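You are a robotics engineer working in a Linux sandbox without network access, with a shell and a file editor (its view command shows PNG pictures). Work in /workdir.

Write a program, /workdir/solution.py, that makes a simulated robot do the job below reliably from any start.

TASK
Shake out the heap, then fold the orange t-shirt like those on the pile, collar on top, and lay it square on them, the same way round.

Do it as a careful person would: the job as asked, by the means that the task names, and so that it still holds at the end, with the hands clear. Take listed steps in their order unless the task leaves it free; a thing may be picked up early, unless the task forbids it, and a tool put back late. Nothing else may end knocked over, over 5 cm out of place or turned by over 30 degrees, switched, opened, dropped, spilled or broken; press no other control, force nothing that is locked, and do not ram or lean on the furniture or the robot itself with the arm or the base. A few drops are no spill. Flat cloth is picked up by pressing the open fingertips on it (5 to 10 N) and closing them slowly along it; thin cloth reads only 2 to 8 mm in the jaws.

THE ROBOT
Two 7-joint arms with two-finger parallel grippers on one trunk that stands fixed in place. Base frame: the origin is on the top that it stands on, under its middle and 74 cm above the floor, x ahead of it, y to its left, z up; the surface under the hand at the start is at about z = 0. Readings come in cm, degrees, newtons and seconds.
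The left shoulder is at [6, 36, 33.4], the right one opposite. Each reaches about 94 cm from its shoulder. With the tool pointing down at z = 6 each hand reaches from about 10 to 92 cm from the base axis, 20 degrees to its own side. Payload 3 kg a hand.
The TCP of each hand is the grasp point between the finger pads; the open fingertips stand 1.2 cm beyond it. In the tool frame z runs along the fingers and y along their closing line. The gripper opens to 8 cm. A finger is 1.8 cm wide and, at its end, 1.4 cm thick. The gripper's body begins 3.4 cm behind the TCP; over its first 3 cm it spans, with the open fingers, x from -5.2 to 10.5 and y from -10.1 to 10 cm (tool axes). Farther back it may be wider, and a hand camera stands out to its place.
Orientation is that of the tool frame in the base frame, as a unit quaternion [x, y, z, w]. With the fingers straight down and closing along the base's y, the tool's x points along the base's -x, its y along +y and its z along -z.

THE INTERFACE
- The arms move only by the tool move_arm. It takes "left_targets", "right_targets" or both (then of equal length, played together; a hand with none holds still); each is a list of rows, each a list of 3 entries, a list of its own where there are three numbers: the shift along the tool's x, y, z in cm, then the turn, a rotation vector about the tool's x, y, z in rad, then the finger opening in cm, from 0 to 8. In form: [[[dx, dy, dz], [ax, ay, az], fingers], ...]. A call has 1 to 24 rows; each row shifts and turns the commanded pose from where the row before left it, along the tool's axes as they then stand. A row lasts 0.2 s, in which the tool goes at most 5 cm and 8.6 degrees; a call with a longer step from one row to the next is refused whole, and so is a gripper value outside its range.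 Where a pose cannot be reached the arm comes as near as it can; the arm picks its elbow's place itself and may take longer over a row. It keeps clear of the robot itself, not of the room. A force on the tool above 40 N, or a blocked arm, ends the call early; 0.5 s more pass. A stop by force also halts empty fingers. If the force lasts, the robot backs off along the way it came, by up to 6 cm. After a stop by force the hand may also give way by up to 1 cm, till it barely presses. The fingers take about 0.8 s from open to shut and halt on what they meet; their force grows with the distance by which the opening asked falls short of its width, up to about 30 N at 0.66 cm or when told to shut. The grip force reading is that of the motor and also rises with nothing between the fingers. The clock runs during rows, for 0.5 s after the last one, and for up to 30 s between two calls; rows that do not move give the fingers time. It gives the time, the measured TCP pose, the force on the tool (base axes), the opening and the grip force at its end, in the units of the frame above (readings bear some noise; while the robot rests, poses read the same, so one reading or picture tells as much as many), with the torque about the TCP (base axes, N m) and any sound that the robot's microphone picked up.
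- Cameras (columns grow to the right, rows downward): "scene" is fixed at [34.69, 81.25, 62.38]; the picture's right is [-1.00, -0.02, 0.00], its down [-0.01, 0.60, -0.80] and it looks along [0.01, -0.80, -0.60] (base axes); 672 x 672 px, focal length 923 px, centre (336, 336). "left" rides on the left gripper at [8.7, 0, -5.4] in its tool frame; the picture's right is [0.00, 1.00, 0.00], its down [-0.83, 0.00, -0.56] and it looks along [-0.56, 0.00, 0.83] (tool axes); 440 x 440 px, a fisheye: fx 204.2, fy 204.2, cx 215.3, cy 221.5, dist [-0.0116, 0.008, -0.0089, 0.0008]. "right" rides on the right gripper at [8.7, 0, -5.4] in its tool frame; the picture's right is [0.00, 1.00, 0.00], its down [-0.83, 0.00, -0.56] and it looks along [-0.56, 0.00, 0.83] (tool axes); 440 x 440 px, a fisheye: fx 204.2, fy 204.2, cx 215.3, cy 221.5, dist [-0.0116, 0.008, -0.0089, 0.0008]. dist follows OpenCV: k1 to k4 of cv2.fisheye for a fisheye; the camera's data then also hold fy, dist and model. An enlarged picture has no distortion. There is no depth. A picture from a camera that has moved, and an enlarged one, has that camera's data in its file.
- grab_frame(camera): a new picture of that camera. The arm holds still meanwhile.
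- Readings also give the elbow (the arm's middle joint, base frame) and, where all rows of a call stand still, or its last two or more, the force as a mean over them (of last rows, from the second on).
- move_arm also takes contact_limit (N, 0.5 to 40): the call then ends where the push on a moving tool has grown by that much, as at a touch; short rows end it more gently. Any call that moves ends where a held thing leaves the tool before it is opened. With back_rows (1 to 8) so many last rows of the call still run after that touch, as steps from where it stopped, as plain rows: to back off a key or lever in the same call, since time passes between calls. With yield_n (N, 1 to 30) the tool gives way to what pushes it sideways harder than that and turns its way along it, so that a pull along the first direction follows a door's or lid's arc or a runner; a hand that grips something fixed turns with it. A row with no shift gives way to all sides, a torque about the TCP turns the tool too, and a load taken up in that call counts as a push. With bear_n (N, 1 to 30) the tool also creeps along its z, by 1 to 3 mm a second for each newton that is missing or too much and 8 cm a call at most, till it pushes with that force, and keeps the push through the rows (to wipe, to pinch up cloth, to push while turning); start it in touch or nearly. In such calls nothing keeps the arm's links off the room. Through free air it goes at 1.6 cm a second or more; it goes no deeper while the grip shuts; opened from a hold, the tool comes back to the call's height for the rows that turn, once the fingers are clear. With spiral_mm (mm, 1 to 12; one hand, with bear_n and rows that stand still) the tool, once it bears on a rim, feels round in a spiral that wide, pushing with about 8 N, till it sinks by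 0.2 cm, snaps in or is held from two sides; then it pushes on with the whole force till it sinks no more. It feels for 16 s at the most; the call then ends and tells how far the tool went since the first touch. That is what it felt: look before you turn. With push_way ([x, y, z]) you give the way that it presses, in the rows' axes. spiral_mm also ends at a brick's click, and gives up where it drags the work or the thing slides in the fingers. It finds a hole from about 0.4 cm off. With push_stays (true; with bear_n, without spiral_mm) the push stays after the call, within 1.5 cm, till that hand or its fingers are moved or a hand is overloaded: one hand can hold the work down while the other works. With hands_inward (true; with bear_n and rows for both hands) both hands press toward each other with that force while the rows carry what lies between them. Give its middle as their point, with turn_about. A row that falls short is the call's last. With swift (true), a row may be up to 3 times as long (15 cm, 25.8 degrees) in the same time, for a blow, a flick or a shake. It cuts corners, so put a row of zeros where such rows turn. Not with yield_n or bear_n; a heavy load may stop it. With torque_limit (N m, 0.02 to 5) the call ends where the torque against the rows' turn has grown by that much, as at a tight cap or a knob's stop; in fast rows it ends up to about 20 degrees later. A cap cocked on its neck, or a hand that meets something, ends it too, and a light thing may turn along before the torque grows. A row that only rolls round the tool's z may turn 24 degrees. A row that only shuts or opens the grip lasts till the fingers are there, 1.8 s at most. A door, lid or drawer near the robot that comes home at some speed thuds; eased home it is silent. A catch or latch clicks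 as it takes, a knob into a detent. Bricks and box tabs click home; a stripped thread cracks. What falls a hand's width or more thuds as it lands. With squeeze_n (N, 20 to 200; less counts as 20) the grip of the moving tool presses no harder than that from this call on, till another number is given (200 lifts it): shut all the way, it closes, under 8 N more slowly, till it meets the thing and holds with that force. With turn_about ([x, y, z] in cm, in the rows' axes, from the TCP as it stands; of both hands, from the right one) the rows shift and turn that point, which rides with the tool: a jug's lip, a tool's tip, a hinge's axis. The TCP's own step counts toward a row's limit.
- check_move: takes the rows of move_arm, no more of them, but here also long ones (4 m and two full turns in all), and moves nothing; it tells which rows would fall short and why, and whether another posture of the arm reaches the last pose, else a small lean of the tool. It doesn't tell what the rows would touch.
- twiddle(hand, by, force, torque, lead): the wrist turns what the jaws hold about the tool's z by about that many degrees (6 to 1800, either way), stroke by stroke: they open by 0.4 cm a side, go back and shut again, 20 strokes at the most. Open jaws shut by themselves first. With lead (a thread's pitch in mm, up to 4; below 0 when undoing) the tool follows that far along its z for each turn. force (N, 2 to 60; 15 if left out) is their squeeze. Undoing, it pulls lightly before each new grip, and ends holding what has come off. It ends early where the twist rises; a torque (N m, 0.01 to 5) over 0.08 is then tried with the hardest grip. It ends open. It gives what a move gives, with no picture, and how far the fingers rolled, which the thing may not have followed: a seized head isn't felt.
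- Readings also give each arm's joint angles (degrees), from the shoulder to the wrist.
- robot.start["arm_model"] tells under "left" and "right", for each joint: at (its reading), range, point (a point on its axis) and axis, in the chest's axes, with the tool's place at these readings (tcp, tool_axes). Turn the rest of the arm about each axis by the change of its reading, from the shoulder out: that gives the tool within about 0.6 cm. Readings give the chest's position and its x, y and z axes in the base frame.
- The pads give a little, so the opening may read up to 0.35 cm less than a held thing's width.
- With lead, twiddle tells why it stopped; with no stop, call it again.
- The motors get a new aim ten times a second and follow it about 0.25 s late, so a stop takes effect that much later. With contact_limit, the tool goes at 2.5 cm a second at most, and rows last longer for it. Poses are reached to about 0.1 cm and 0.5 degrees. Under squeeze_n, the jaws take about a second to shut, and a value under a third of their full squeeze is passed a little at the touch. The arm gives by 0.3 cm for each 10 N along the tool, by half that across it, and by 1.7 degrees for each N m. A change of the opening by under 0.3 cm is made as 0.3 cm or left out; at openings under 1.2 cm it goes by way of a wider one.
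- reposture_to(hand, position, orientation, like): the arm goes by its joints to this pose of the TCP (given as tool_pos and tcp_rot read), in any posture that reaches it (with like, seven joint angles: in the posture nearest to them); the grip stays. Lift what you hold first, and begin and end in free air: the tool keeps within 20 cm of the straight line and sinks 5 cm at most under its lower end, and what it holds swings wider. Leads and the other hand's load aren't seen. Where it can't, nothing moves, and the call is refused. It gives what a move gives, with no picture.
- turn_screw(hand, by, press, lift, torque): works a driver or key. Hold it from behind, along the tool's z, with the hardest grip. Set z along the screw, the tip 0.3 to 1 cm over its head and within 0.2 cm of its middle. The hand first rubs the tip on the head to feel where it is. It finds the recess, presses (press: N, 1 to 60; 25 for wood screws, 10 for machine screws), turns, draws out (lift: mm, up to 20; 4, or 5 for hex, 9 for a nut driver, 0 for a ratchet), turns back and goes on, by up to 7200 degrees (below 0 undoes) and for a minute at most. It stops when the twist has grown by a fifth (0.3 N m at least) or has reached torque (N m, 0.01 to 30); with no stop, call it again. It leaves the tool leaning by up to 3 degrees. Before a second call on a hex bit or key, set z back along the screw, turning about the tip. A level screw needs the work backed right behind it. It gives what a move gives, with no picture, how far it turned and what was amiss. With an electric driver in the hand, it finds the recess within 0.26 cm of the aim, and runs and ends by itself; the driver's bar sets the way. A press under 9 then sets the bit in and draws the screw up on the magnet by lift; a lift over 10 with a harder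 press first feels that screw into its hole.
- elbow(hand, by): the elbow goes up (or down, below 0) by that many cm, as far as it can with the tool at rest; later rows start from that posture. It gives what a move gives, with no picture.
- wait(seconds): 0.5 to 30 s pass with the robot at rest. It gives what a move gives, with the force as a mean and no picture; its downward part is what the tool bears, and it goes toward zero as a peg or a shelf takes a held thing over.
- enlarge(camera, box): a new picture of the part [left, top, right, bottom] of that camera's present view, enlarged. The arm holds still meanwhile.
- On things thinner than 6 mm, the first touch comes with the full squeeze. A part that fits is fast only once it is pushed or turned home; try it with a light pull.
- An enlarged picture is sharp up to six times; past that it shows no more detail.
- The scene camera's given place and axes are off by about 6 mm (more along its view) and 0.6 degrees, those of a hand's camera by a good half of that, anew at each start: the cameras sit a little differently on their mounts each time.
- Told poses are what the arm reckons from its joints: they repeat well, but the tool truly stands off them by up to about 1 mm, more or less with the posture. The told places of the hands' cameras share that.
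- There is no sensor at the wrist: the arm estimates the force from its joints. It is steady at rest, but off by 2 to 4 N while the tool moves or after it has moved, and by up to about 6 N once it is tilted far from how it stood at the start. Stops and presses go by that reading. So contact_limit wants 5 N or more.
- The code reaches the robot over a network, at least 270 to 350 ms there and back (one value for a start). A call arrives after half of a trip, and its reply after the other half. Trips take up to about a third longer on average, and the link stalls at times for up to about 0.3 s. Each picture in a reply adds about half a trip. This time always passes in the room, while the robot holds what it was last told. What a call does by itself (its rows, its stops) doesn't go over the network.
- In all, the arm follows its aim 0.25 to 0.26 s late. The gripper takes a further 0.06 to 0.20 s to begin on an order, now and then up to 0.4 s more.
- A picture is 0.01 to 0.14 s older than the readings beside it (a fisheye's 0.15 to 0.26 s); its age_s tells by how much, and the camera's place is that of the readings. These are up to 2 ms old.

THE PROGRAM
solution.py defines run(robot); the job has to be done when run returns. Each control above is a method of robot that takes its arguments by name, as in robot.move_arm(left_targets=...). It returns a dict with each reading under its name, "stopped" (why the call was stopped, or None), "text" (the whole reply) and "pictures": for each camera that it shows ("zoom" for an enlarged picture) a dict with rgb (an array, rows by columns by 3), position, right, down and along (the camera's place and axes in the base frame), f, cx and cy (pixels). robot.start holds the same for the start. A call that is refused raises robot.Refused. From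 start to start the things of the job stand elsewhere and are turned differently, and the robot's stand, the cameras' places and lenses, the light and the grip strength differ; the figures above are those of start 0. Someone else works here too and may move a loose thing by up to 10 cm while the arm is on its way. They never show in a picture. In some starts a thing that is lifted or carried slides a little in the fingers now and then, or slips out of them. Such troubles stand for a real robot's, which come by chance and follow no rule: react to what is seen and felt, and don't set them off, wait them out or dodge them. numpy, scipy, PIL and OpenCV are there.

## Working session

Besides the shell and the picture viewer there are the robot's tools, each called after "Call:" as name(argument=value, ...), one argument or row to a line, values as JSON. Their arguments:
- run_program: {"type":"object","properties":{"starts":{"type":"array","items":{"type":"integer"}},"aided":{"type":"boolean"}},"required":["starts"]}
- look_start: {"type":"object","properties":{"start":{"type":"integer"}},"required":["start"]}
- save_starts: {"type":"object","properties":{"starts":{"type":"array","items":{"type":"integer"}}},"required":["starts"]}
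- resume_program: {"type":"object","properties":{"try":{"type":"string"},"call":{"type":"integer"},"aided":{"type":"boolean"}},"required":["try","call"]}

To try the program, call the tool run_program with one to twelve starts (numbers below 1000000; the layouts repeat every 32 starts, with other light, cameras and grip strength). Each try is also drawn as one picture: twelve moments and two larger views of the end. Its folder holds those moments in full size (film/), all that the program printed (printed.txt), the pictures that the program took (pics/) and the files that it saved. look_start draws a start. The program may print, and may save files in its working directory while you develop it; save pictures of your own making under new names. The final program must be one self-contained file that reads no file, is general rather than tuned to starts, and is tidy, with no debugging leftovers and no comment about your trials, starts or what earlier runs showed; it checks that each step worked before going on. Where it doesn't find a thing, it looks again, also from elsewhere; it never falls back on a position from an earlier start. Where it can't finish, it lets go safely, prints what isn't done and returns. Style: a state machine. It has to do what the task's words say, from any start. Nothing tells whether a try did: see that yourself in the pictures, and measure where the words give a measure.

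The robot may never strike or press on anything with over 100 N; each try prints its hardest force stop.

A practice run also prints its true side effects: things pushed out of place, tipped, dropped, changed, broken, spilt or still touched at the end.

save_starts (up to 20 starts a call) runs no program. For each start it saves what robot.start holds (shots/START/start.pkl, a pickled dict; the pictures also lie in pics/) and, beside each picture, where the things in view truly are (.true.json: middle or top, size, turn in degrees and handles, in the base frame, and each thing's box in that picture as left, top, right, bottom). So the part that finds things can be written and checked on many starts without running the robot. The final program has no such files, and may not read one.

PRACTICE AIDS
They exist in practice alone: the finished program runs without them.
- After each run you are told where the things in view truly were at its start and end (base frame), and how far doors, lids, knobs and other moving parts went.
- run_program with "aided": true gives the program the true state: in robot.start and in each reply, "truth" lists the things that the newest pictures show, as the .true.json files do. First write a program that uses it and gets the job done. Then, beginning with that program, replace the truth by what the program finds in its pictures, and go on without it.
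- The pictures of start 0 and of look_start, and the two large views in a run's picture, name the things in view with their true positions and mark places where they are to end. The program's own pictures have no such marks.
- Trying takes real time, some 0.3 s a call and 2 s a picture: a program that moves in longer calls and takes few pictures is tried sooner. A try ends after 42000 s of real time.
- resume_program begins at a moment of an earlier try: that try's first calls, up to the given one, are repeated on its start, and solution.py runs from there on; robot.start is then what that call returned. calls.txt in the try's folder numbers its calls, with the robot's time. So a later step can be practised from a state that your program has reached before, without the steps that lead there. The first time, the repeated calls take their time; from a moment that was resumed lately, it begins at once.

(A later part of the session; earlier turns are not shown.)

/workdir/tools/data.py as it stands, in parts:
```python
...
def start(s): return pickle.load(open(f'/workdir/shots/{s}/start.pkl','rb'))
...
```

View /workdir/viz/a.png

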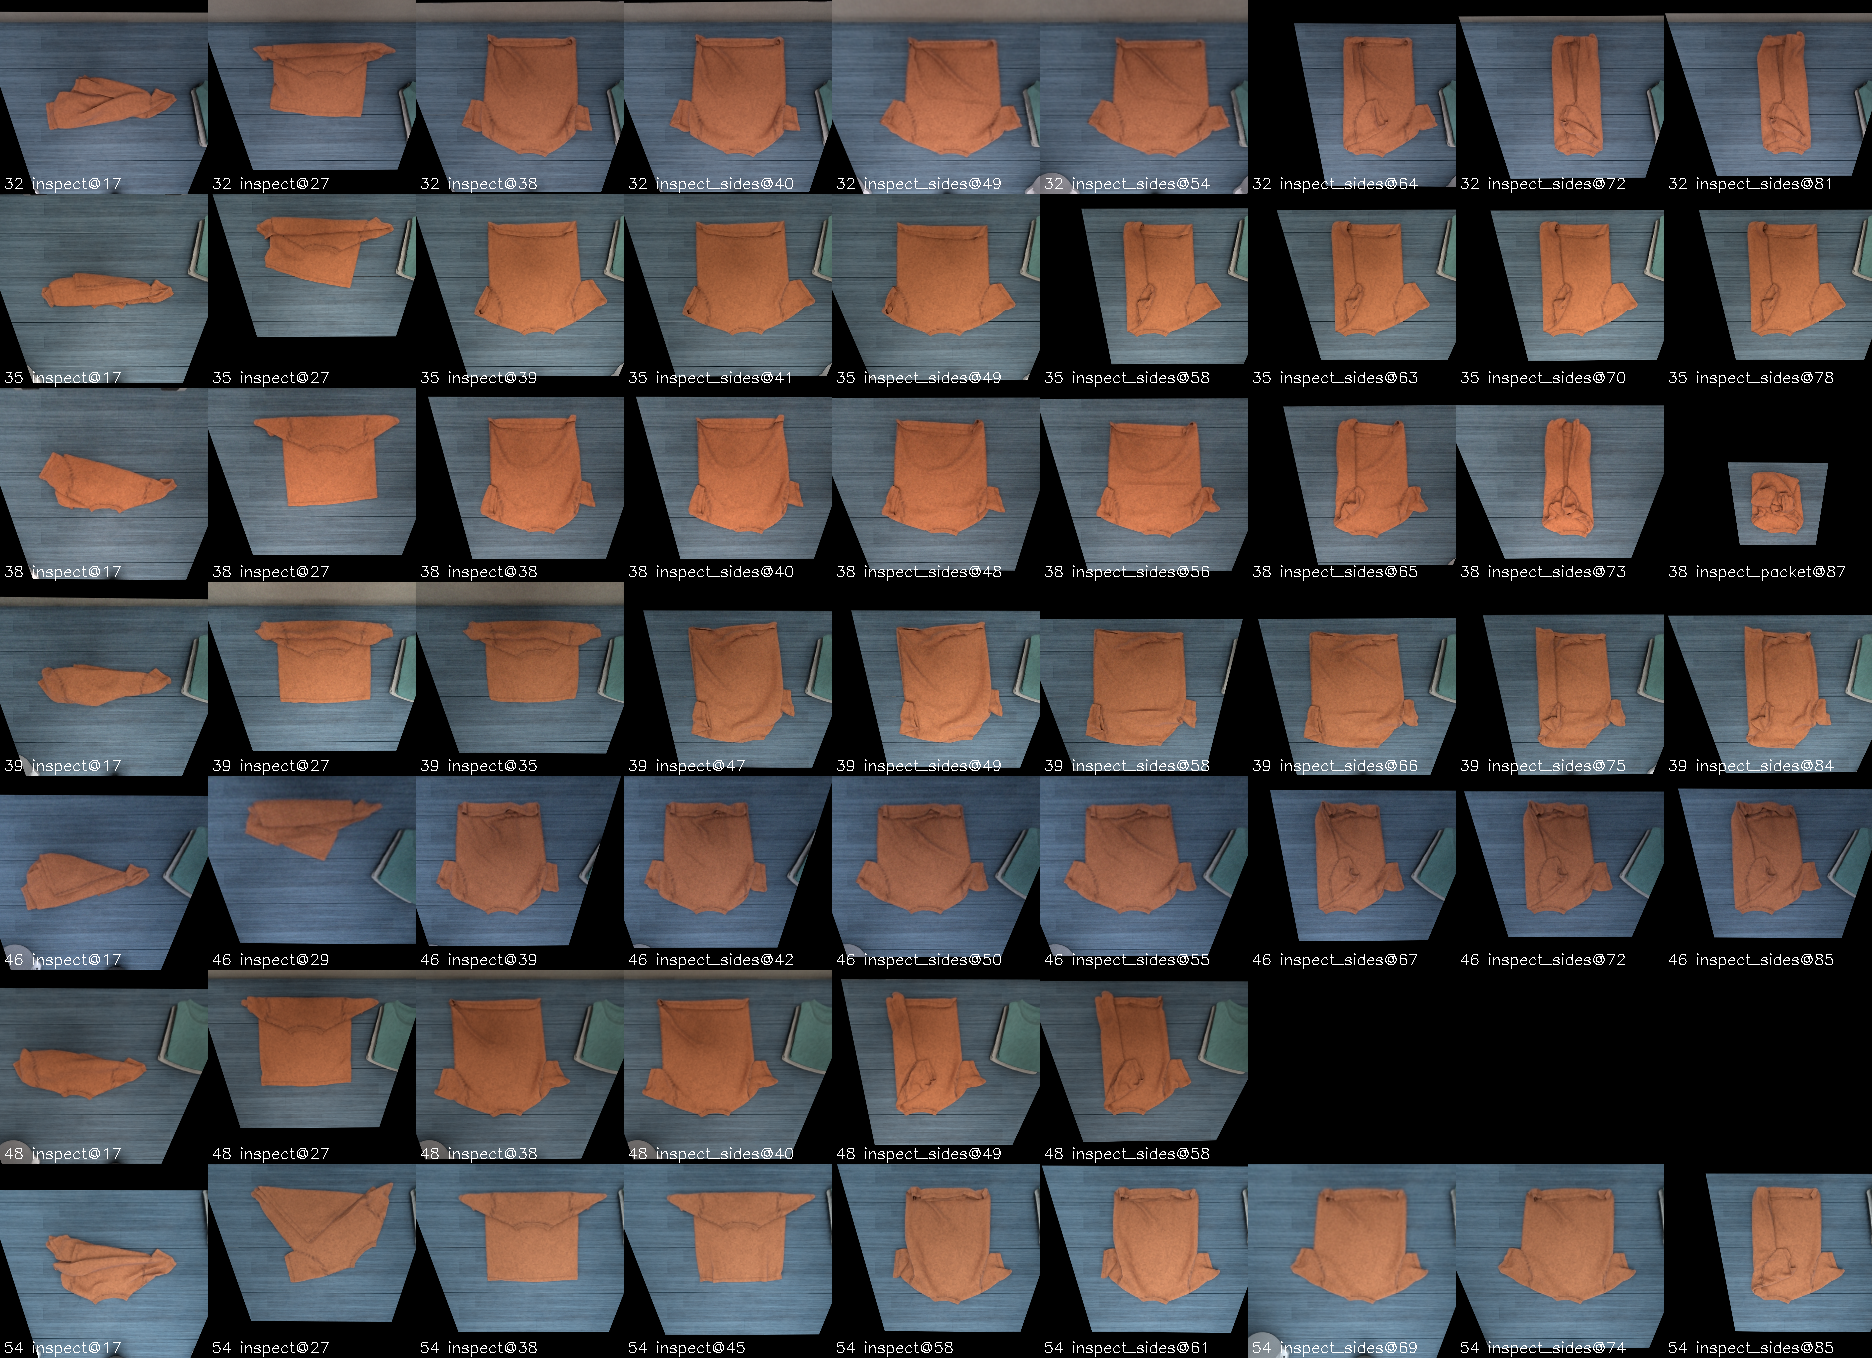

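```bash
cd /workdir; python3 - <<'E'
import pickle
d=pickle.load(open('shots/0/start.pkl','rb'))
for h in ('left','right'):
    m=d['arm_model'][h]; print(h,{k:m[k] for k in m})
E
for s in 35 46 48; do echo "#### $s"; awk '/inspect_sides|fold_side|pull_sleeve|recover/' runs/021_start$s/log.txt | sed 's/move_arm //; s/Fz[-0-9.]* //g; s/; the commanded.*//' | cut -c1-215; done
```

```text
left {'at': [9.64, -56.63, -22.99, 165.94, -20.4, 69.69, 3.81], 'range': [[-164.0, 164.0], [-99.0, 99.0], [-164.0, 164.0], [6.0, 174.0], [-164.0, 164.0], [-33.0, 179.0], [-209.0, 119.0]], 'point': [[6.0, 36.0, 0.0], [6.0, 36.0, 0.0], [-20.02, 40.42, 17.39], [-15.36, 42.9, 23.73], [23.45, 43.17, 17.67], [23.45, 43.17, 17.67], [32.23, 42.59, 6.97]], 'axis': [[0.0, 0.0, -1.0], [0.1675, 0.9859, 0.0], [0.8233, -0.1399, -0.5501], [-0.0576, 0.9436, -0.3261], [-0.9358, 0.0628, 0.3468], [0.0672, 0.9977, 0.0008], [-0.0004, -0.0008, 1.0]], 'slides': [False, False, False, False, False, False, False], 'tcp': [32.23, 42.6, -3.03], 'tool_axes': [[-1.0, 0.0008, -0.0004], [0.0008, 1.0, 0.0008], [0.0004, 0.0008, -1.0]]}
right {'at': [-1.99, 27.52, 54.13, 98.66, -24.13, 66.35, 59.06], 'range': [[-164.0, 164.0], [-99.0, 99.0], [-164.0, 164.0], [6.0, 174.0], [-164.0, 164.0], [-33.0, 179.0], [-209.0, 119.0]], 'point': [[6.0, -36.0, 0.0], [6.0, -36.0, 0.0], [20.59, -36.51, 28.03], [25.11, -29.97, 25.79], [47.67, 1.03, 17.28], [47.67, 1.03, 17.28], [52.2, 8.57, 6.58]], 'axis': [[0.0, 0.0, 1.0], [0.0347, 0.9994, 0.0], [0.4618, -0.016, 0.8868], [-0.6979, 0.6106, 0.3744], [0.4717, 0.7852, -0.4012], [-0.8572, 0.5149, 0.0], [0.0, -0.0001, -1.0]], 'slides': [False, False, False, False, False, False, False], 'tcp': [52.2, 8.57, -3.42], 'tool_axes': [[-1.0, 0.001, 0.0], [0.001, 1.0, -0.0001], [0.0, -0.0001, -1.0]]}
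#### 35
42 pull_sleeve t=111.5 n=13 L(35.9,49.5,37.8) g7.98 J(-26,-35,3,144,-2,81) R(34.2,17.9,13.1) g3.48 J(58,26,5,114,-3,40)  
43 pull_sleeve t=112.9 n=3 L(35.9,49.5,37.8) g7.98 J(-26,-35,3,144,-2,81) R(34.4,17.9,2.2) g3.48 J(58,39,4,112,-5,28)  
44 pull_sleeve t=116.2 n=12 L(35.9,49.5,37.8) g7.98 J(-26,-35,3,144,-2,81) R(34.5,16.4,1.5) g0.52 J(58,39,4,115,-5,25)  
45 pull_sleeve t=118.6 n=8 L(35.9,49.5,37.8) g7.98 J(-26,-35,3,144,-2,81) R(34.3,20.4,2.1) g0.34 J(60,42,4,106,-5,32)  
46 pull_sleeve t=121.4 n=9 L(35.9,49.5,37.8) g7.98 J(-26,-35,3,144,-2,81) R(34.4,18.6,12.4) g3.04 J(57,28,5,113,-3,39)  
47 inspect_sides t=125.7 n=13 L(46.9,-0.7,37.9) g7.98 J(-6,4,48,107,3,78) R(35.9,-29.6,38.4) g8.01 J(26,-41,-12,146,-5,84)  
50 fold_side t=131.8 n=14 L(58.4,16.4,13.0) g3.46 J(-28,30,49,123,-34,42) R(35.7,20.5,13.0) g3.54 J(52,30,11,109,-16,40)  
51 fold_side elbow t=133.5 n=0 L(58.4,16.4,13.1) g3.46 J(-4,22,24,125,-14,37) R(35.7,20.5,13.0) g3.54 J(52,30,11,109,-16,40)  
52 fold_side t=135.0 n=3 L(58.5,16.6,2.3) g3.46 J(2,36,16,122,-24,25) R(35.6,20.5,2.4) g3.54 J(55,42,8,106,-19,30)  
53 fold_side t=138.2 n=12 L(58.7,15.0,1.6) g0.18 J(4,37,16,121,-24,24) R(35.7,19.1,1.5) g0.47 J(55,42,7,109,-20,28)  
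54 fold_side t=141.2 n=8 L(58.6,5.2,2.2) g0.18 J(4,44,26,110,-33,34) R(36.1,1.3,2.2) g0.47 J(37,28,12,134,-12,26)  
55 fold_side t=144.2 n=9 L(58.7,7.3,12.3) g2.99 J(-6,32,36,115,-27,42) R(36.0,-0.3,12.5) g2.96 J(33,11,17,139,-4,38)  
56 inspect_sides t=147.8 n=9 L(46.3,1.9,38.0) g8.01 J(-16,-1,53,110,7,78) R(35.9,-27.0,38.1) g7.96 J(15,-38,-0,145,2,82)  
59 fold_side t=154.8 n=18 L(45.7,0.4,36.5) g7.41 J(-14,-5,54,116,6,68) R(59.5,-11.4,12.9) g3.48 J(-16,33,42,114,-26,48)  [('left hand out of reach, approached as far as the arm can', 'row 11 (row 11: the arm would m
60 inspect_sides t=158.2 n=10 L(46.5,-2.0,37.9) g8.01 J(-12,4,56,108,1,75) R(36.1,-31.3,38.1) g7.98 J(-113,59,137,144,-29,94)  
61 inspect_sides elbow t=160.1 n=0 L(46.5,-2.0,37.9) g8.01 J(-12,4,56,108,1,75) R(36.1,-31.2,38.1) g7.98 J(-149,42,161,146,-9,84)  
64 fold_side t=166.7 n=22 L(38.7,-15.1,20.6) g4.71 J(2,35,62,111,-38,56) R(36.0,-31.3,38.0) g7.98 J(-132,55,140,148,-10,81)  
65 fold_side t=170.0 n=22 L(35.4,-20.6,13.1) g3.51 J(11,51,60,104,-52,58) R(38.0,-29.6,35.9) g7.49 J(-121,49,124,143,1,83)  [('right hand out of reach, approached as far as the arm can', 'row 10 (row 10: the arm wou
66 inspect_sides t=174.3 n=16 L(41.1,-11.5,25.6) g5.9 J(-5,29,63,109,-20,64) R(37.0,-30.5,36.9) g5.88 J(-131,48,144,147,-15,82)  
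67 inspect_sides t=178.1 n=15 L(46.7,-2.4,38.0) g8.01 J(-9,8,53,104,1,78) R(36.0,-31.4,38.0) g7.98 J(-128,50,146,145,-21,88)  
68 inspect_sides elbow t=179.7 n=0 L(46.7,-2.4,38.0) g8.01 J(-9,8,53,104,0,79) R(35.9,-31.4,38.0) g7.98 J(-151,42,163,146,-8,84)  
71 fold_side t=186.2 n=21 L(46.7,-2.4,38.0) g8.01 J(-9,8,53,104,1,78) R(50.7,-19.0,22.4) g5.17 J(-74,21,94,136,-20,50)  
72 fold_side t=190.2 n=20 L(45.7,-4.0,35.8) g7.41 J(-8,4,54,112,-2,67) R(59.6,-11.6,12.9) g3.48 J(-35,48,63,114,-46,54)  [('left hand out of reach, approached as far as the arm can', 'row 13 (row 13: the arm would m
73 inspect_sides t=191.9 n=17 L(45.7,-4.0,35.8) g3.51 J(-8,4,54,111,-2,68) R(59.6,-11.6,13.0) g3.48 J(-35,48,63,114,-46,54)  [('left hand out of reach, approached as far as the arm can', 'row 1 (row 1: the arm would
74 inspect_sides t=195.0 n=16 L(46.0,-3.5,36.5) g7.49 J(-8,3,53,111,-1,69) R(65.5,-19.6,17.9) g7.18 J(-35,38,56,108,-35,56) stopped in row 12 (right hand): the force on the tool passed its limit at 56 N (the reading
75 inspect_sides t=201.6 n=23 L(46.6,-2.4,37.9) g7.98 J(-9,8,52,104,1,78) R(36.1,-30.9,38.5) g7.98 J(-111,59,136,143,-28,95)  
76 inspect_sides elbow t=203.4 n=0 L(46.6,-2.4,37.9) g7.98 J(-9,8,52,104,1,78) R(36.2,-30.9,38.4) g7.98 J(-146,42,159,144,-9,86)  
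#### 46
40 inspect_sides t=104.5 n=2 L(48.0,11.3,38.0) g7.95 J(20,-7,8,118,6,78) R(36.1,-20.0,38.0) g7.95 J(10,-34,13,142,11,81)  
43 pull_sleeve t=109.3 n=9 L(38.5,-7.6,13.0) g3.45 J(36,18,17,128,-10,34) R(36.0,-40.2,37.9) g7.95 J(-0,-40,-6,147,-4,83)  
44 pull_sleeve t=111.5 n=3 L(38.5,-7.8,2.3) g3.45 J(36,34,16,124,-11,26) R(36.0,-40.1,37.9) g7.95 J(-0,-40,-6,147,-4,83)  
45 pull_sleeve t=114.8 n=12 L(38.4,-6.1,1.6) g0.35 J(35,34,15,126,-11,24) R(36.0,-40.1,37.9) g7.95 J(-0,-40,-6,147,-4,83)  
46 pull_sleeve t=117.2 n=8 L(38.5,-11.1,2.3) g0.35 J(38,37,16,118,-10,30) R(36.0,-40.1,37.9) g7.95 J(-0,-40,-6,147,-4,83)  
47 pull_sleeve t=124.9 n=9 L(38.5,-9.1,12.5) g3.05 J(34,22,19,124,-5,39) R(36.0,-40.1,37.9) g7.95 J(-0,-40,-6,147,-4,83)  
48 inspect_sides t=128.5 n=9 L(47.8,10.7,38.1) g8.0 J(16,-7,13,117,6,78) R(36.0,-20.2,38.0) g7.95 J(10,-34,13,142,11,81)  
51 fold_side t=135.4 n=14 L(55.5,19.4,20.7) g4.9 J(122,-26,-102,130,-34,49) R(36.3,11.4,22.5) g4.85 J(18,13,40,122,-11,48)  [('right hand out of reach, approached as far as the arm can', 'row 10 (row 10: the arm wou
52 inspect_sides t=138.2 n=9 L(47.5,9.0,38.0) g8.0 J(112,-25,-72,116,-17,80) R(36.0,-20.0,38.0) g7.95 J(4,-35,18,142,14,82)  
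53 inspect_sides reposture_to t=141.1 n=0 L(47.4,9.0,38.1) g8.0 J(47,-6,-16,117,4,77) R(36.0,-20.1,38.0) g7.95 J(4,-35,18,142,14,82)  
56 fold_side t=148.6 n=16 L(53.5,16.0,25.5) g5.6 J(114,-10,-90,130,-13,51) R(36.0,5.3,25.5) g5.55 J(5,-1,49,132,1,50)  
57 fold_side t=152.8 n=15 L(59.3,23.1,13.0) g3.5 J(128,-46,-112,123,-57,53) R(35.9,30.6,12.9) g3.45 J(42,51,34,81,-36,58)  
58 fold_side elbow t=154.6 n=0 L(59.4,23.1,13.0) g3.5 J(157,-23,-144,127,-22,37) R(35.9,30.6,12.9) g3.45 J(42,51,34,81,-37,58)  
59 fold_side t=156.1 n=3 L(59.5,23.2,2.3) g3.5 J(152,-43,-142,122,-50,33) R(36.1,30.9,2.4) g3.45 J(44,62,31,77,-42,50)  
60 fold_side t=159.3 n=12 L(59.5,21.6,1.8) g0.6 J(154,-44,-142,120,-52,33) R(36.4,29.3,1.5) g0.25 J(42,61,30,81,-43,47)  
61 fold_side t=163.5 n=10 L(59.8,13.4,2.5) g0.57 J(139,-77,-110,111,-84,67) R(37.5,4.5,2.0) g0.25 J(17,36,32,127,-43,33)  
62 fold_side t=166.5 n=9 L(59.8,15.4,12.2) g2.95 J(132,-71,-100,116,-77,73) R(37.5,2.7,12.4) g3.02 J(4,20,46,133,-28,40)  
63 inspect_sides t=170.8 n=16 L(53.8,12.0,25.4) g5.65 J(130,-52,-90,116,-47,79) R(36.7,-8.8,25.5) g5.62 J(-15,-22,53,143,27,62)  
64 inspect_sides t=174.7 n=15 L(47.7,8.6,38.0) g7.95 J(117,-27,-74,115,-19,81) R(35.9,-20.4,37.9) g8.0 J(-14,-41,32,142,22,85)  
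65 inspect_sides reposture_to t=178.8 n=0 L(47.7,8.6,38.0) g7.95 J(13,-5,18,116,6,78) R(35.9,-20.4,37.9) g8.0 J(-14,-41,32,142,22,85)  
68 fold_side t=183.2 n=18 L(46.7,7.0,35.9) g7.45 J(14,-9,20,124,4,66) R(60.5,-4.1,13.0) g3.5 J(-6,39,40,104,-28,53)  [('left hand out of reach, approached as far as the arm can', 'row 11 (row 11: the arm would meet 
69 inspect_sides t=187.4 n=10 L(47.5,4.4,37.9) g7.95 J(15,-4,21,115,5,74) R(35.9,-24.7,38.0) g8.0 J(-103,55,136,143,-27,91)  
70 inspect_sides elbow t=189.3 n=0 L(47.5,4.4,37.9) g7.95 J(15,-4,21,115,5,74) R(35.9,-24.6,37.9) g8.0 J(-139,39,162,145,-7,82)  
73 fold_side t=197.1 n=24 L(40.2,-7.9,19.0) g4.45 J(22,14,30,125,-10,43) R(36.0,-24.8,38.0) g8.0 J(-128,48,147,147,-8,78)  
74 fold_side t=202.8 n=24 L(37.8,-11.6,13.1) g3.55 J(24,24,33,123,-29,36) R(60.5,-4.2,13.0) g3.5 J(-7,48,46,92,-30,71)  
75 fold_side elbow t=204.6 n=0 L(37.8,-11.6,13.1) g3.55 J(24,24,33,123,-29,36) R(60.5,-4.1,13.1) g3.5 J(15,38,18,93,-8,66)  
76 fold_side t=206.0 n=3 L(37.8,-11.6,2.3) g3.55 J(28,40,26,118,-35,30) R(60.6,-4.2,2.3) g3.5 J(16,44,14,103,-13,39)  
77 fold_side t=209.3 n=12 L(37.8,-10.2,1.5) g0.33 J(27,39,25,120,-36,27) R(60.6,-2.8,1.6) g0.57 J(18,46,14,101,-13,39)  
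78 fold_side t=211.4 n=8 L(37.7,-8.0,5.6) g0.33 J(22,32,30,126,-32,30) R(60.4,-1.6,3.2) g0.35 J(14,46,19,100,-17,42)  [('left hand out of reach, approached as far as the arm can', 'row 2 (row 2: the arm would meet t
79 recover t=212.7 n=2 L(37.8,-10.3,2.5) g0.33 J(26,38,27,121,-35,29) R(60.7,-2.8,2.6) g0.35 J(13,46,19,100,-17,41)  
80 recover t=225.1 n=9 L(37.8,-8.1,12.5) g3.02 J(15,23,38,128,-24,36) R(60.6,-4.7,12.6) g2.95 J(8,36,23,101,-10,55)  
81 inspect_sides t=228.5 n=20 L(41.0,-4.3,21.0) g4.62 J(12,10,36,127,-3,48) R(60.6,-4.8,12.9) g2.95 J(2,37,28,102,-1,54)  [('left hand out of reach, approached as far as the arm can', 'row 11 (row 11: the arm would 
82 inspect_sides t=230.1 n=20 L(41.0,-4.3,21.0) g6.33 J(12,10,36,127,-3,48) R(60.6,-4.8,12.9) g2.95 J(2,37,28,102,-1,54)  [('left hand out of reach, approached as far as the arm can', 'row 1 (row 1: the arm would me
83 inspect_sides t=235.9 n=24 L(47.8,4.2,38.0) g8.0 J(8,-1,27,111,6,78) R(36.1,-24.9,38.1) g7.95 J(-24,-41,31,141,24,92)  
86 fold_side t=242.8 n=21 L(47.8,4.1,38.0) g8.0 J(8,-1,27,111,6,78) R(50.1,-12.0,22.4) g5.15 J(-9,-1,36,138,15,39)  
87 fold_side t=246.7 n=21 L(47.7,4.1,37.9) g7.7 J(9,-4,27,115,5,72) R(58.5,-4.3,13.0) g3.45 J(-3,31,34,115,-21,38)  [('left hand out of reach, approached as far as the arm can', 'row 13 (row 13: the arm would meet t
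88 fold_side t=248.7 n=21 L(47.7,3.9,37.7) g6.5 J(9,-4,27,115,5,72) R(58.5,-4.3,13.0) g3.45 J(-9,34,40,113,-24,42)  [('left hand out of reach, approached as far as the arm can', 'row 1 (row 1: the arm would meet the
#### 48
41 fold_side t=122.4 n=14 L(57.8,26.9,12.8) g3.5 J(143,-23,-134,131,-28,36) R(30.9,32.4,12.8) g3.5 J(48,50,30,80,-27,58)  
42 fold_side t=123.9 n=3 L(57.9,26.8,2.2) g3.5 J(141,-45,-135,122,-52,41) R(30.8,32.6,2.4) g3.5 J(50,61,26,77,-30,50)  
43 fold_side t=127.1 n=12 L(58.0,25.3,1.5) g0.29 J(143,-47,-135,122,-52,40) R(30.9,31.0,1.4) g0.26 J(49,59,26,82,-31,46)  
44 fold_side t=130.0 n=10 L(58.8,16.3,2.2) g0.26 J(149,-54,-129,114,-56,48) R(33.2,6.5,2.2) g0.26 J(30,33,24,129,-35,29)  
45 fold_side t=137.7 n=9 L(58.9,18.3,12.4) g3.06 J(138,-44,-117,119,-48,55) R(33.3,4.6,12.4) g2.97 J(20,16,35,136,-20,36)  
46 inspect_sides t=140.5 n=9 L(45.7,10.8,37.9) g8.01 J(110,-34,-67,120,-24,82) R(36.0,-19.9,38.1) g8.01 J(2,-36,20,142,15,82)  
47 inspect_sides elbow t=142.4 n=0 L(45.7,10.8,37.9) g8.01 J(77,-14,-43,121,-4,77) R(36.0,-19.8,38.1) g8.01 J(2,-36,20,141,15,83)  
50 fold_side t=147.4 n=14 L(34.2,-11.4,12.9) g3.5 J(84,20,-24,129,6,31) R(60.8,-1.7,12.9) g3.52 J(22,33,10,104,2,46)  
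51 fold_side t=149.1 n=3 L(34.3,-11.3,2.3) g3.5 J(74,34,-13,124,19,23) R(61.0,-1.6,2.4) g3.52 J(26,46,6,99,-3,40)  
52 fold_side t=152.3 n=12 L(34.1,-9.9,1.6) g0.24 J(73,34,-12,127,20,21) R(60.7,-0.2,1.6) g0.62 J(27,47,6,97,-4,40)  
53 fold_side t=154.7 n=8 L(33.9,-6.8,7.3) g0.24 J(71,23,-13,132,19,30) R(60.5,1.2,3.8) g0.42 J(45,44,-11,100,14,38)  [('left hand out of reach, approached as far as the arm can', 'row 2 (row 2: the arm would meet th
54 recover t=156.1 n=2 L(34.0,-9.9,2.5) g0.24 J(69,32,-10,125,22,27) R(60.7,-0.3,2.6) g0.42 J(44,45,-12,101,14,35)  
55 recover t=163.8 n=9 L(34.1,-7.8,12.6) g3.04 J(71,16,-14,131,14,36) R(60.8,-2.2,12.6) g3.01 J(45,32,-14,106,11,43)  
56 inspect_sides t=167.4 n=13 L(46.9,6.7,38.1) g8.01 J(60,-8,-24,118,-0,73) R(36.2,-22.2,38.1) g8.01 J(18,-31,-4,141,18,86)  
59 fold_side t=174.8 n=21 L(44.8,3.3,32.8) g6.8 J(68,-7,-27,127,-4,60) R(61.0,-1.0,12.8) g3.52 J(-10,43,46,104,-36,46)  [('left hand out of reach, approached as far as the arm can', 'row 17 (row 17: the arm would me
60 fold_side t=175.8 n=20 L(44.8,3.4,32.8) g6.2 J(68,-7,-27,127,-4,60) R(61.0,-1.0,12.9) g3.52 J(-11,43,47,106,-35,44)  [('left hand out of reach, approached as far as the arm can', 'row 1 (row 1: the arm would meet
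61 inspect_sides t=177.9 n=10 L(44.9,3.5,33.0) g4.0 J(68,-7,-27,126,-2,62) R(58.3,-3.3,15.7) g4.0 J(-21,43,58,109,-36,54)  [('left hand out of reach, approached as far as the arm can', 'row 2 (row 2: the arm would m
62 inspect_sides t=181.2 n=9 L(46.4,5.7,36.4) g8.01 J(64,-7,-27,120,-0,70) R(43.1,-15.7,30.9) g8.01 J(-90,40,118,141,-21,62) stopped in row 8 (right hand): the arm was blocked
63 inspect_sides t=182.6 n=4 L(46.5,5.8,36.4) g8.01 J(64,-7,-27,120,0,70) R(42.6,-16.1,31.4) g8.01 J(-91,42,119,142,-21,64) stopped in row 3 (right hand): the arm was blocked (forearm on something outside)
```

```bash
cd /workdir; for s in 32 38 54; do echo "#### $s"; awk '/inspect_sides|fold_|stack|inspect_packet|recover/' runs/021_start$s/log.txt | sed 's/move_arm //; s/Fz[-0-9.]* //g; s/; the commanded.*//' | cut -c1-215 | tail -n 42; done; head -30 runs/021_start43/calls.txt | cut -c1-300; cat tools/fk.py
```

```text
#### 32
61 inspect_sides t=151.9 n=16 L(49.0,1.0,25.5) g5.7 J(30,10,7,116,5,62) R(33.3,-19.6,25.5) g5.63 J(7,-32,22,159,18,62)  
62 inspect_sides t=155.6 n=15 L(42.4,-1.5,37.9) g7.97 J(33,-2,10,112,7,77) R(36.0,-30.6,38.0) g8.0 J(-21,-44,24,146,16,86)  
65 fold_side t=160.0 n=12 L(31.7,-23.1,13.0) g3.49 J(51,32,17,107,-21,42) R(57.1,-15.2,12.9) g3.52 J(-4,20,25,130,3,29)  
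66 fold_side t=161.4 n=3 L(31.5,-23.0,2.3) g3.49 J(55,44,13,104,-25,33) R(57.2,-15.4,2.4) g3.52 J(10,34,11,124,-15,23)  
67 fold_side t=164.6 n=12 L(31.7,-21.5,1.5) g0.42 J(54,43,12,107,-25,30) R(57.3,-13.8,1.6) g0.32 J(12,35,10,122,-15,23)  
68 fold_side t=167.1 n=8 L(31.0,2.3,2.2) g0.38 J(36,24,15,142,-19,27) R(56.9,-3.2,2.2) g0.32 J(21,40,11,112,-15,29)  
69 fold_side t=170.3 n=9 L(31.0,4.1,12.4) g2.94 J(31,4,21,148,-6,39) R(56.9,-5.2,12.4) g2.98 J(16,26,15,117,-10,38)  
70 inspect_sides t=173.2 n=10 L(42.9,-1.4,37.9) g7.94 J(25,-1,18,112,7,77) R(35.8,-30.3,37.9) g7.97 J(2,-41,4,147,8,83)  
73 fold_hem t=178.3 n=13 L(48.9,2.2,25.5) g5.76 J(23,3,13,129,11,43) R(45.7,-19.0,25.4) g5.79 J(24,-15,-3,149,12,44)  
74 fold_hem t=181.5 n=12 L(54.9,5.8,13.0) g3.55 J(18,21,13,126,9,29) R(55.3,-7.6,13.0) g3.49 J(27,19,2,130,15,23)  
75 fold_hem t=183.2 n=3 L(55.0,6.0,2.7) g3.55 J(16,36,14,119,-3,28) R(55.3,-7.7,2.7) g3.49 J(23,34,6,124,16,18)  
76 fold_hem t=186.1 n=12 L(54.6,5.7,1.6) g0.51 J(17,38,13,119,-3,26) R(56.0,-7.3,1.9) g0.58 J(24,36,6,122,16,17) stopped in row 11 (right hand): the arm was blocked (forearm on the other arm)
77 recover t=189.3 n=10 L(54.5,7.9,11.4) g3.01 J(6,23,22,125,5,33) R(56.0,-9.1,11.8) g3.01 J(41,21,-12,130,-2,22)  
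78 inspect_sides t=193.0 n=13 L(48.9,3.0,25.4) g5.5 J(16,9,20,119,3,62) R(45.9,-19.9,25.5) g5.5 J(37,-10,-16,140,1,58)  
79 inspect_sides t=196.2 n=12 L(43.3,-1.6,37.9) g8.0 J(20,-0,23,111,7,77) R(35.7,-30.6,37.9) g8.0 J(21,-41,-10,147,-4,83)  
82 fold_hem t=201.1 n=13 L(48.4,2.7,25.4) g5.79 J(20,2,17,131,12,42) R(45.3,-18.8,25.4) g5.79 J(36,-16,-15,149,8,43)  
83 fold_hem t=204.2 n=12 L(53.4,7.1,13.0) g3.49 J(10,19,20,130,5,28) R(54.5,-7.1,12.7) g3.49 J(39,20,-9,127,23,30)  
84 fold_hem t=205.6 n=3 L(53.3,6.9,2.8) g3.49 J(4,36,24,126,6,20) R(54.4,-7.2,2.8) g3.49 J(40,35,-10,120,26,30)  
85 fold_hem t=208.6 n=12 L(53.9,6.5,1.7) g0.64 J(5,38,23,124,5,19) R(54.2,-7.3,1.6) g0.67 J(40,36,-9,120,27,28) stopped in row 11 (right hand): the arm was blocked (forearm on the other arm)
86 recover t=211.3 n=9 L(53.9,8.4,11.7) g3.01 J(-3,25,30,125,10,37) R(54.2,-9.3,11.6) g3.04 J(42,22,-14,125,20,37)  
87 inspect_sides t=215.6 n=13 L(48.8,3.6,25.4) g5.5 J(15,8,21,120,3,61) R(45.2,-19.7,25.5) g5.54 J(41,-11,-20,140,0,59)  
88 inspect_sides t=218.8 n=12 L(43.5,-1.3,38.0) g8.0 J(20,-1,23,111,7,77) R(36.2,-30.2,38.0) g8.0 J(32,-41,-18,146,-8,84)  
91 fold_hem t=223.5 n=13 L(48.7,2.6,25.5) g5.79 J(18,2,19,130,11,43) R(45.2,-18.8,25.6) g5.79 J(60,-21,-40,150,-6,43)  
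92 fold_hem t=227.1 n=12 L(53.7,6.4,12.9) g3.49 J(3,21,27,129,-0,28) R(54.3,-7.3,13.0) g3.49 J(65,23,-35,126,39,35)  
93 fold_hem t=228.5 n=3 L(53.8,6.3,2.7) g3.49 J(8,37,21,121,-13,28) R(54.1,-7.3,2.8) g3.49 J(54,37,-24,120,58,35)  
94 fold_hem t=231.7 n=12 L(52.8,5.1,1.5) g0.51 J(10,38,20,121,-14,26) R(55.2,-5.9,1.6) g0.48 J(53,40,-22,116,58,35)  
95 fold_hem t=235.3 n=14 L(33.8,4.2,4.0) g0.32 J(-2,27,41,145,6,24) R(34.3,-7.4,4.1) g0.48 J(56,21,-18,143,62,44)  
96 fold_hem t=238.1 n=9 L(33.9,6.3,14.1) g2.5 J(-18,3,58,148,28,42) R(34.2,-9.5,14.2) g2.46 J(54,3,-22,147,42,55)  
97 inspect_packet t=241.6 n=13 L(35.0,13.0,26.1) g5.22 J(-14,-32,48,149,30,66) R(36.4,-22.5,26.1) g5.25 J(36,-29,-14,156,-3,61)  
98 inspect_packet t=244.8 n=12 L(36.0,19.9,38.0) g8.0 J(-20,-43,37,141,25,87) R(38.4,-35.5,38.0) g7.97 J(12,-36,-10,144,-4,82)  
99 inspect_packet elbow t=246.3 n=0 L(36.1,19.9,38.0) g8.0 J(3,-35,19,142,14,82) R(38.4,-35.5,38.0) g7.97 J(12,-36,-10,144,-5,82)  
101 inspect_packet t=249.6 n=6 L(34.4,-1.7,38.0) g8.0 J(8,-14,39,122,17,77) R(36.0,-30.8,38.0) g7.97 J(16,-40,-6,146,-2,83)  
104 stack t=256.5 n=19 L(40.4,5.9,13.0) g5.89 J(11,8,27,144,19,32) R(41.9,-7.4,12.9) g5.95 J(43,8,-6,141,18,37)  
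105 stack t=258.3 n=3 L(40.4,5.8,3.0) g5.89 J(10,28,26,138,-15,26) R(42.0,-7.5,3.0) g5.95 J(42,24,-3,138,28,25)  
106 stack t=261.5 n=12 L(37.8,5.5,2.0) g0.86 J(12,28,26,141,-15,22) R(39.4,-7.5,2.2) g0.83 J(41,24,0,142,31,21)  
107 stack t=266.0 n=18 L(47.0,-26.3,29.1) g0.8 J(31,42,38,71,-24,70) R(50.0,-39.2,29.5) g0.38 J(28,-18,-33,141,-6,55)  
108 stack t=268.9 n=13 L(35.3,-28.6,15.7) g0.8 J(35,44,37,91,-29,50) R(37.7,-41.7,15.3) g0.38 J(37,-21,-55,162,-14,44)  [('left hand out of reach, approached as far as the arm can', 'row 8 (row 8: the arm would meet
109 recover t=274.5 n=22 L(37.8,5.4,3.1) g0.8 J(-3,30,38,141,-14,26) R(39.3,-7.5,3.3) g0.38 J(57,24,-17,139,40,33)  
110 recover t=277.3 n=9 L(37.7,7.5,12.9) g3.01 J(-22,11,59,146,6,38) R(39.3,-9.6,13.2) g3.04 J(59,6,-24,144,22,42)  
111 inspect_packet t=282.0 n=19 L(36.2,20.0,38.1) g8.0 J(-25,-45,40,140,28,89) R(38.3,-35.8,37.9) g8.0 J(26,-39,-21,144,-11,83)  
112 inspect_packet elbow t=283.6 n=0 L(36.2,20.0,38.0) g8.0 J(1,-35,20,141,14,82) R(38.3,-35.8,37.9) g8.0 J(26,-39,-21,144,-11,83)  
114 inspect_packet t=286.1 n=6 L(35.6,-2.0,38.0) g8.0 J(6,-12,40,120,16,77) R(36.0,-30.9,38.0) g8.0 J(29,-42,-16,146,-8,84)  
#### 38
46 inspect_sides t=129.4 n=13 L(45.9,-1.3,38.2) g7.99 J(8,3,34,107,5,78) R(36.1,-30.1,38.2) g7.96 J(-1,-40,9,146,6,84)  
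54 inspect_sides t=148.0 n=9 L(44.9,2.8,38.0) g7.99 J(-1,-4,38,114,9,77) R(36.1,-26.2,38.0) g7.96 J(2,-38,12,145,9,83)  
57 fold_side t=154.2 n=13 L(57.0,15.0,13.0) g3.51 J(-32,32,55,124,-40,43) R(34.2,18.0,13.2) g3.48 J(27,32,37,114,-35,43)  
58 fold_side elbow t=156.1 n=0 L(57.0,15.0,13.0) g3.51 J(0,20,22,127,-13,36) R(34.2,18.0,13.2) g3.48 J(27,32,37,114,-35,43)  
59 fold_side t=157.5 n=3 L(57.0,14.8,2.4) g3.51 J(6,34,15,124,-21,24) R(34.1,18.1,2.4) g3.48 J(34,44,28,111,-46,34)  
60 fold_side t=160.7 n=12 L(57.1,13.2,1.5) g0.52 J(8,36,14,122,-21,23) R(34.2,16.4,1.7) g0.44 J(33,43,28,114,-46,31)  
61 fold_side t=163.2 n=8 L(57.0,4.1,2.2) g0.3 J(16,40,15,113,-20,30) R(34.1,1.8,2.2) g0.41 J(20,32,31,132,-42,35)  
62 fold_side t=175.5 n=9 L(57.0,6.2,12.3) g3.03 J(11,26,20,118,-14,38) R(34.1,-0.1,12.5) g3.0 J(8,13,44,140,-24,40)  
63 inspect_sides t=178.6 n=10 L(44.3,0.7,38.0) g7.99 J(10,-2,30,112,8,77) R(36.0,-28.2,38.1) g7.96 J(-11,-41,19,145,13,85)  
66 fold_side t=184.0 n=16 L(33.2,-19.1,12.9) g3.51 J(34,31,32,113,-32,42) R(58.3,-12.5,13.0) g3.48 J(8,25,15,116,3,47)  
67 fold_side t=185.7 n=3 L(33.1,-19.2,2.3) g3.51 J(40,43,24,110,-40,33) R(58.4,-12.5,2.4) g3.48 J(14,37,9,117,-7,32)  
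68 fold_side t=188.9 n=12 L(33.3,-17.9,1.4) g0.48 J(39,43,23,112,-41,30) R(58.3,-10.9,1.8) g0.67 J(16,38,9,115,-7,31)  
69 fold_side t=191.9 n=8 L(32.5,2.5,2.3) g0.44 J(22,26,26,141,-40,29) R(58.0,-1.9,2.5) g0.52 J(26,41,8,109,-9,31)  
70 fold_side t=194.8 n=9 L(32.6,4.4,12.3) g3.03 J(16,7,36,145,-19,42) R(58.0,-3.8,12.2) g3.0 J(23,28,9,114,-7,39)  
71 inspect_sides t=197.8 n=10 L(44.5,0.6,38.0) g7.99 J(10,-4,31,115,5,73) R(35.9,-28.2,38.0) g7.99 J(7,-40,3,147,9,82)  
74 fold_hem t=202.7 n=13 L(51.2,4.3,25.5) g5.81 J(8,4,25,128,10,43) R(47.2,-16.5,25.3) g5.77 J(27,-11,-4,145,12,43)  
75 fold_hem t=206.1 n=12 L(57.9,7.8,13.1) g3.51 J(4,24,24,122,-1,31) R(58.3,-4.9,12.8) g3.48 J(22,25,8,119,19,30)  
76 fold_hem t=207.6 n=3 L(57.9,8.0,2.7) g3.51 J(7,38,19,120,-5,20) R(58.1,-4.6,2.7) g3.48 J(21,39,9,113,22,28)  
77 fold_hem t=210.8 n=12 L(57.1,6.5,1.6) g0.63 J(10,39,18,120,-6,18) R(59.1,-3.2,1.7) g0.67 J(22,42,9,109,22,28)  
78 fold_hem t=214.9 n=15 L(33.2,6.2,4.0) g0.44 J(-2,24,40,149,24,21) R(33.6,-4.3,4.0) g0.63 J(10,26,28,141,47,36)  
79 fold_hem t=227.2 n=9 L(33.4,8.3,14.1) g2.48 J(-14,2,50,150,36,47) R(33.6,-6.4,14.2) g2.55 J(2,5,32,148,53,52)  
80 inspect_packet t=230.7 n=13 L(34.7,13.6,25.2) g5.29 J(-10,-30,46,151,29,64) R(36.5,-24.4,25.2) g5.25 J(-12,-32,31,157,21,63)  
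81 inspect_packet t=234.2 n=13 L(36.1,19.9,38.2) g7.99 J(-18,-42,35,140,24,86) R(39.8,-45.6,38.0) g7.99 J(-43,-34,24,140,9,82)  
82 inspect_packet elbow t=235.9 n=0 L(36.1,19.9,38.1) g7.99 J(3,-35,19,141,14,82) R(39.8,-45.6,38.0) g7.99 J(-43,-34,24,140,9,82)  
84 inspect_packet t=238.7 n=6 L(35.8,0.9,38.0) g7.99 J(6,-16,37,124,16,77) R(36.0,-28.1,37.9) g7.99 J(-31,-49,35,144,24,89)  
85 inspect_packet elbow t=240.5 n=0 L(35.8,0.9,38.0) g7.99 J(6,-16,37,124,16,77) R(36.0,-28.1,38.0) g7.99 J(-8,-41,17,145,12,84)  
88 stack t=246.9 n=17 L(40.9,8.7,13.0) g5.96 J(9,7,26,145,12,35) R(42.0,-4.7,13.0) g5.88 J(14,12,24,138,9,36)  
89 stack t=248.6 n=3 L(41.2,8.7,3.0) g5.96 J(18,24,17,140,-4,25) R(42.1,-4.7,3.0) g5.88 J(18,27,20,137,3,22)  
90 stack t=251.8 n=12 L(38.2,8.4,1.8) g0.81 J(19,25,18,144,-4,20) R(39.2,-4.7,1.8) g0.37 J(19,28,20,140,3,18)  
91 stack t=256.6 n=21 L(44.6,-27.3,28.1) g0.7 J(37,35,27,83,-15,56) R(47.8,-41.5,28.5) g0.33 J(1,-18,-10,145,2,54)  [('left hand out of reach, approached as far as the arm can', 'row 19 (row 19: the arm would meet t
92 recover t=261.0 n=17 L(38.4,8.4,2.8) g0.7 J(13,24,22,143,9,24) R(39.5,-4.6,2.8) g0.33 J(15,27,23,138,5,26)  
93 recover t=273.2 n=9 L(38.2,10.4,12.9) g3.03 J(8,4,27,148,17,39) R(39.1,-6.7,12.8) g3.03 J(8,9,30,142,14,40)  
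94 inspect_packet t=278.8 n=23 L(36.1,20.0,38.0) g7.99 J(-4,-37,24,142,17,83) R(39.8,-45.4,38.0) g7.99 J(-22,-31,7,140,0,80)  
96 inspect_packet t=281.6 n=6 L(36.5,1.2,38.0) g7.99 J(-1,-17,42,124,18,78) R(36.0,-27.8,38.0) g7.99 J(-12,-41,21,145,14,85)  
#### 54
67 inspect_sides t=199.0 n=13 L(48.3,-0.4,38.0) g8.01 J(33,5,6,104,6,79) R(36.1,-29.3,37.9) g7.98 J(-4,-40,13,146,9,84)  
70 fold_side t=205.0 n=14 L(57.1,10.1,20.7) g4.9 J(-26,22,55,120,-25,49) R(36.5,3.7,22.6) g4.84 J(-2,0,55,135,-0,44)  [('right hand out of reach, approached as far as the arm can', 'row 10 (row 10: the arm would mee
71 inspect_sides t=207.8 n=9 L(48.0,1.4,38.1) g8.01 J(-30,6,70,107,0,78) R(35.8,-27.6,37.9) g7.95 J(-10,-42,19,146,14,84)  
72 inspect_sides reposture_to t=210.7 n=0 L(48.1,1.4,38.0) g8.01 J(20,3,18,107,5,79) R(35.8,-27.6,37.9) g7.95 J(-10,-42,19,146,14,85)  
75 fold_side t=216.3 n=16 L(54.6,8.0,25.6) g5.6 J(16,7,14,122,-2,51) R(36.4,-1.8,25.5) g5.57 J(13,-16,38,147,-0,37)  
76 fold_side t=220.7 n=15 L(61.2,14.7,13.0) g3.5 J(12,24,10,119,-6,38) R(36.9,24.2,13.0) g3.47 J(21,51,52,96,-52,58)  
77 fold_side elbow t=222.7 n=0 L(61.2,14.7,13.0) g3.5 J(12,24,10,119,-6,38) R(36.9,24.1,12.9) g3.47 J(54,36,11,99,-16,44)  
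78 fold_side t=224.9 n=3 L(61.1,14.9,2.4) g3.5 J(14,37,7,116,-9,27) R(37.1,24.3,2.3) g3.47 J(54,48,9,96,-20,36)  
79 fold_side t=228.2 n=12 L(61.2,13.3,1.8) g0.34 J(15,39,7,114,-9,27) R(37.2,22.8,1.4) g0.28 J(54,47,9,99,-20,33)  
80 fold_side t=231.3 n=11 L(60.6,4.0,2.5) g0.31 J(24,42,7,106,-10,32) R(36.1,-2.5,2.2) g0.28 J(35,25,11,140,-12,23)  
81 fold_side t=234.6 n=9 L(60.7,6.2,12.2) g3.0 J(16,30,13,111,-9,41) R(36.2,-4.2,12.4) g2.97 J(34,8,13,142,-8,41)  
82 inspect_sides t=238.8 n=16 L(54.4,3.7,25.5) g5.71 J(15,16,19,109,1,64) R(36.1,-15.8,25.6) g5.68 J(19,-22,12,152,11,59)  
83 inspect_sides t=242.7 n=15 L(48.1,1.5,38.0) g8.01 J(17,3,21,107,5,78) R(35.9,-27.4,38.0) g7.98 J(-3,-40,14,145,11,84)  
86 fold_side t=248.3 n=18 L(47.5,0.4,36.7) g7.39 J(18,-0,22,113,2,70) R(61.2,-12.8,12.9) g3.53 J(-10,32,34,112,-21,48)  [('left hand out of reach, approached as far as the arm can', 'row 11 (row 11: the arm would me
87 inspect_sides t=252.7 n=10 L(48.2,-2.7,38.0) g7.98 J(19,6,23,103,2,76) R(36.0,-31.9,38.0) g8.01 J(-118,56,139,145,-27,92)  
88 inspect_sides elbow t=254.6 n=0 L(48.2,-2.7,38.0) g7.98 J(19,6,23,103,2,76) R(36.0,-31.8,38.0) g8.01 J(-150,42,162,146,-9,84)  
91 fold_side t=262.0 n=21 L(39.9,-14.8,21.4) g4.98 J(23,22,35,112,-16,50) R(36.0,-32.1,38.0) g8.01 J(-138,51,145,148,-9,82)  
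92 fold_side t=267.0 n=20 L(35.7,-20.7,13.1) g3.5 J(26,38,40,105,-33,48) R(61.2,-12.9,13.0) g3.5 J(-24,43,50,105,-25,61)  
93 fold_side elbow t=268.9 n=0 L(35.7,-20.7,13.1) g3.5 J(26,38,40,105,-33,48) R(61.2,-12.9,12.9) g3.5 J(4,31,18,106,1,57)  
94 fold_side t=270.6 n=3 L(35.5,-20.7,2.3) g3.5 J(31,50,33,102,-40,40) R(61.2,-12.7,2.4) g3.5 J(11,40,11,110,-10,35)  
95 fold_side t=273.9 n=12 L(35.6,-19.3,1.6) g0.25 J(31,49,32,105,-41,37) R(61.3,-11.1,1.6) g0.53 J(13,42,11,108,-10,35)  
96 fold_side t=276.8 n=10 L(34.9,5.6,2.2) g0.22 J(7,29,34,141,-40,32) R(60.9,-0.6,2.3) g0.25 J(24,45,10,101,-12,34)  
97 fold_side t=289.1 n=9 L(35.1,7.3,12.4) g3.02 J(-7,7,51,147,-15,40) R(61.0,-2.6,12.3) g3.05 J(20,33,12,105,-9,44)  
98 inspect_sides t=293.3 n=16 L(41.8,4.4,25.5) g5.63 J(-12,-4,51,132,11,58) R(48.5,-15.2,25.5) g5.63 J(9,-2,16,132,6,60)  
99 inspect_sides t=297.2 n=15 L(48.4,1.3,38.1) g8.01 J(-11,5,50,106,3,79) R(36.0,-27.6,38.1) g8.01 J(6,-39,6,146,6,83)  
102 fold_hem t=302.3 n=13 L(55.2,4.5,25.5) g5.8 J(-17,13,49,121,-1,45) R(48.9,-16.9,25.4) g5.8 J(26,-9,-4,142,13,44)  
103 fold_hem t=305.7 n=12 L(61.7,7.6,13.0) g3.5 J(-12,34,39,114,-19,36) R(61.6,-6.2,13.0) g3.5 J(23,28,4,112,12,36)  
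104 fold_hem t=307.2 n=3 L(61.8,7.7,2.8) g3.5 J(-6,46,31,110,-27,28) R(61.7,-6.1,2.8) g3.5 J(22,41,6,110,12,25)  
105 fold_hem t=310.5 n=12 L(60.8,6.4,2.1) g0.64 J(-4,47,30,111,-28,26) R(62.8,-4.8,1.8) g0.64 J(22,44,6,106,12,26)  
106 fold_hem t=314.4 n=15 L(36.6,6.7,3.9) g0.39 J(-15,32,47,144,-9,27) R(36.6,-5.0,3.9) g0.36 J(12,25,25,140,40,33)  
107 fold_hem t=317.5 n=9 L(36.7,8.7,14.2) g2.46 J(-45,14,79,148,9,41) R(36.6,-7.1,14.2) g2.49 J(8,5,26,145,39,48)  
108 inspect_packet t=321.1 n=13 L(36.4,14.3,26.2) g5.26 J(-96,31,130,149,-19,62) R(47.7,-23.4,26.0) g5.29 J(-3,-9,19,138,6,61)  
109 inspect_packet t=324.3 n=12 L(36.0,19.9,38.0) g7.98 J(-109,43,143,141,-18,83) R(58.7,-39.4,37.8) g7.98 J(-14,1,11,108,-1,81)  
110 inspect_packet elbow t=326.0 n=0 L(36.0,19.9,38.0) g7.98 J(-134,35,163,142,-5,80) R(58.7,-39.4,37.8) g7.98 J(-14,1,11,108,-1,81)  
112 inspect_packet t=329.8 n=7 L(39.6,0.9,38.0) g7.98 J(-93,11,140,120,0,76) R(36.1,-28.1,37.9) g7.98 J(-6,-40,16,145,11,84)  
113 inspect_packet reposture_to t=335.6 n=0 L(39.6,0.9,38.0) g7.98 J(42,-8,2,120,7,76) R(36.1,-28.1,37.9) g7.98 J(-6,-40,16,145,11,84)  
116 stack t=342.5 n=19 L(43.3,8.1,13.0) g6.16 J(34,9,0,141,25,35) R(44.9,-5.1,13.0) g5.88 J(15,14,21,134,8,38)  
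117 stack t=344.6 n=3 L(43.3,8.1,3.0) g6.16 J(22,25,13,138,11,23) R(45.0,-5.2,3.0) g5.88 J(18,29,18,132,3,25)  
118 stack t=347.9 n=12 L(40.7,7.7,1.9) g0.81 J(23,26,14,141,12,19) R(42.4,-5.3,1.9) g0.67 J(19,29,18,136,3,21)  
119 stack t=353.2 n=22 L(63.6,-31.3,27.4) g0.76 J(40,53,14,64,-12,22) R(65.9,-44.6,27.3) g0.62 J(-4,6,-5,128,32,27)  
120 stack t=357.2 n=12 L(48.0,-33.9,8.0) g0.78 J(52,59,10,73,-12,27) R(49.3,-47.2,7.4) g0.62 J(-8,15,-6,144,-11,24)  [('left hand out of reach, approached as far as the arm can', 'row 12 (row 12: the arm would meet 
121 stack t=360.2 n=9 L(47.1,-31.9,17.4) g3.47 J(50,45,11,83,-9,30) R(49.2,-49.4,17.3) g3.53 J(-9,1,-6,143,-9,40)  
1 3.4 s move_arm
2 3.8 s grab_frame
3 4.3 s grab_frame
4 4.8 s grab_frame
5 7.5 s move_arm
6 7.9 s grab_frame
7 8.4 s enlarge
8 13.4 s move_arm
9 15.0 s move_arm
10 19.9 s move_arm
11 22.9 s move_arm
12 26.4 s move_arm
13 26.7 s grab_frame
14 27.4 s enlarge
import numpy as np
from scipy.spatial.transform import Rotation as Ro
def fk(model, q):
    R=np.eye(3); t=np.zeros(3); pts=[]; axs=[]
    for a0,a,p,ax in zip(model['at'],q,model['point'],model['axis']):
        p=np.array(p);ax=np.array(ax)/np.linalg.norm(ax)
        pts.append(R@p+t); axs.append(R@ax)
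        Q=Ro.from_rotvec(ax*np.radians(a-a0)).as_matrix()
        t=R@(p-Q@p)+t; R=R@Q
    return np.array(pts)+[0,0,33.4], np.array(axs), R@np.array(model['tcp'])+t+[0,0,33.4], R@np.array(model['tool_axes']).T
```

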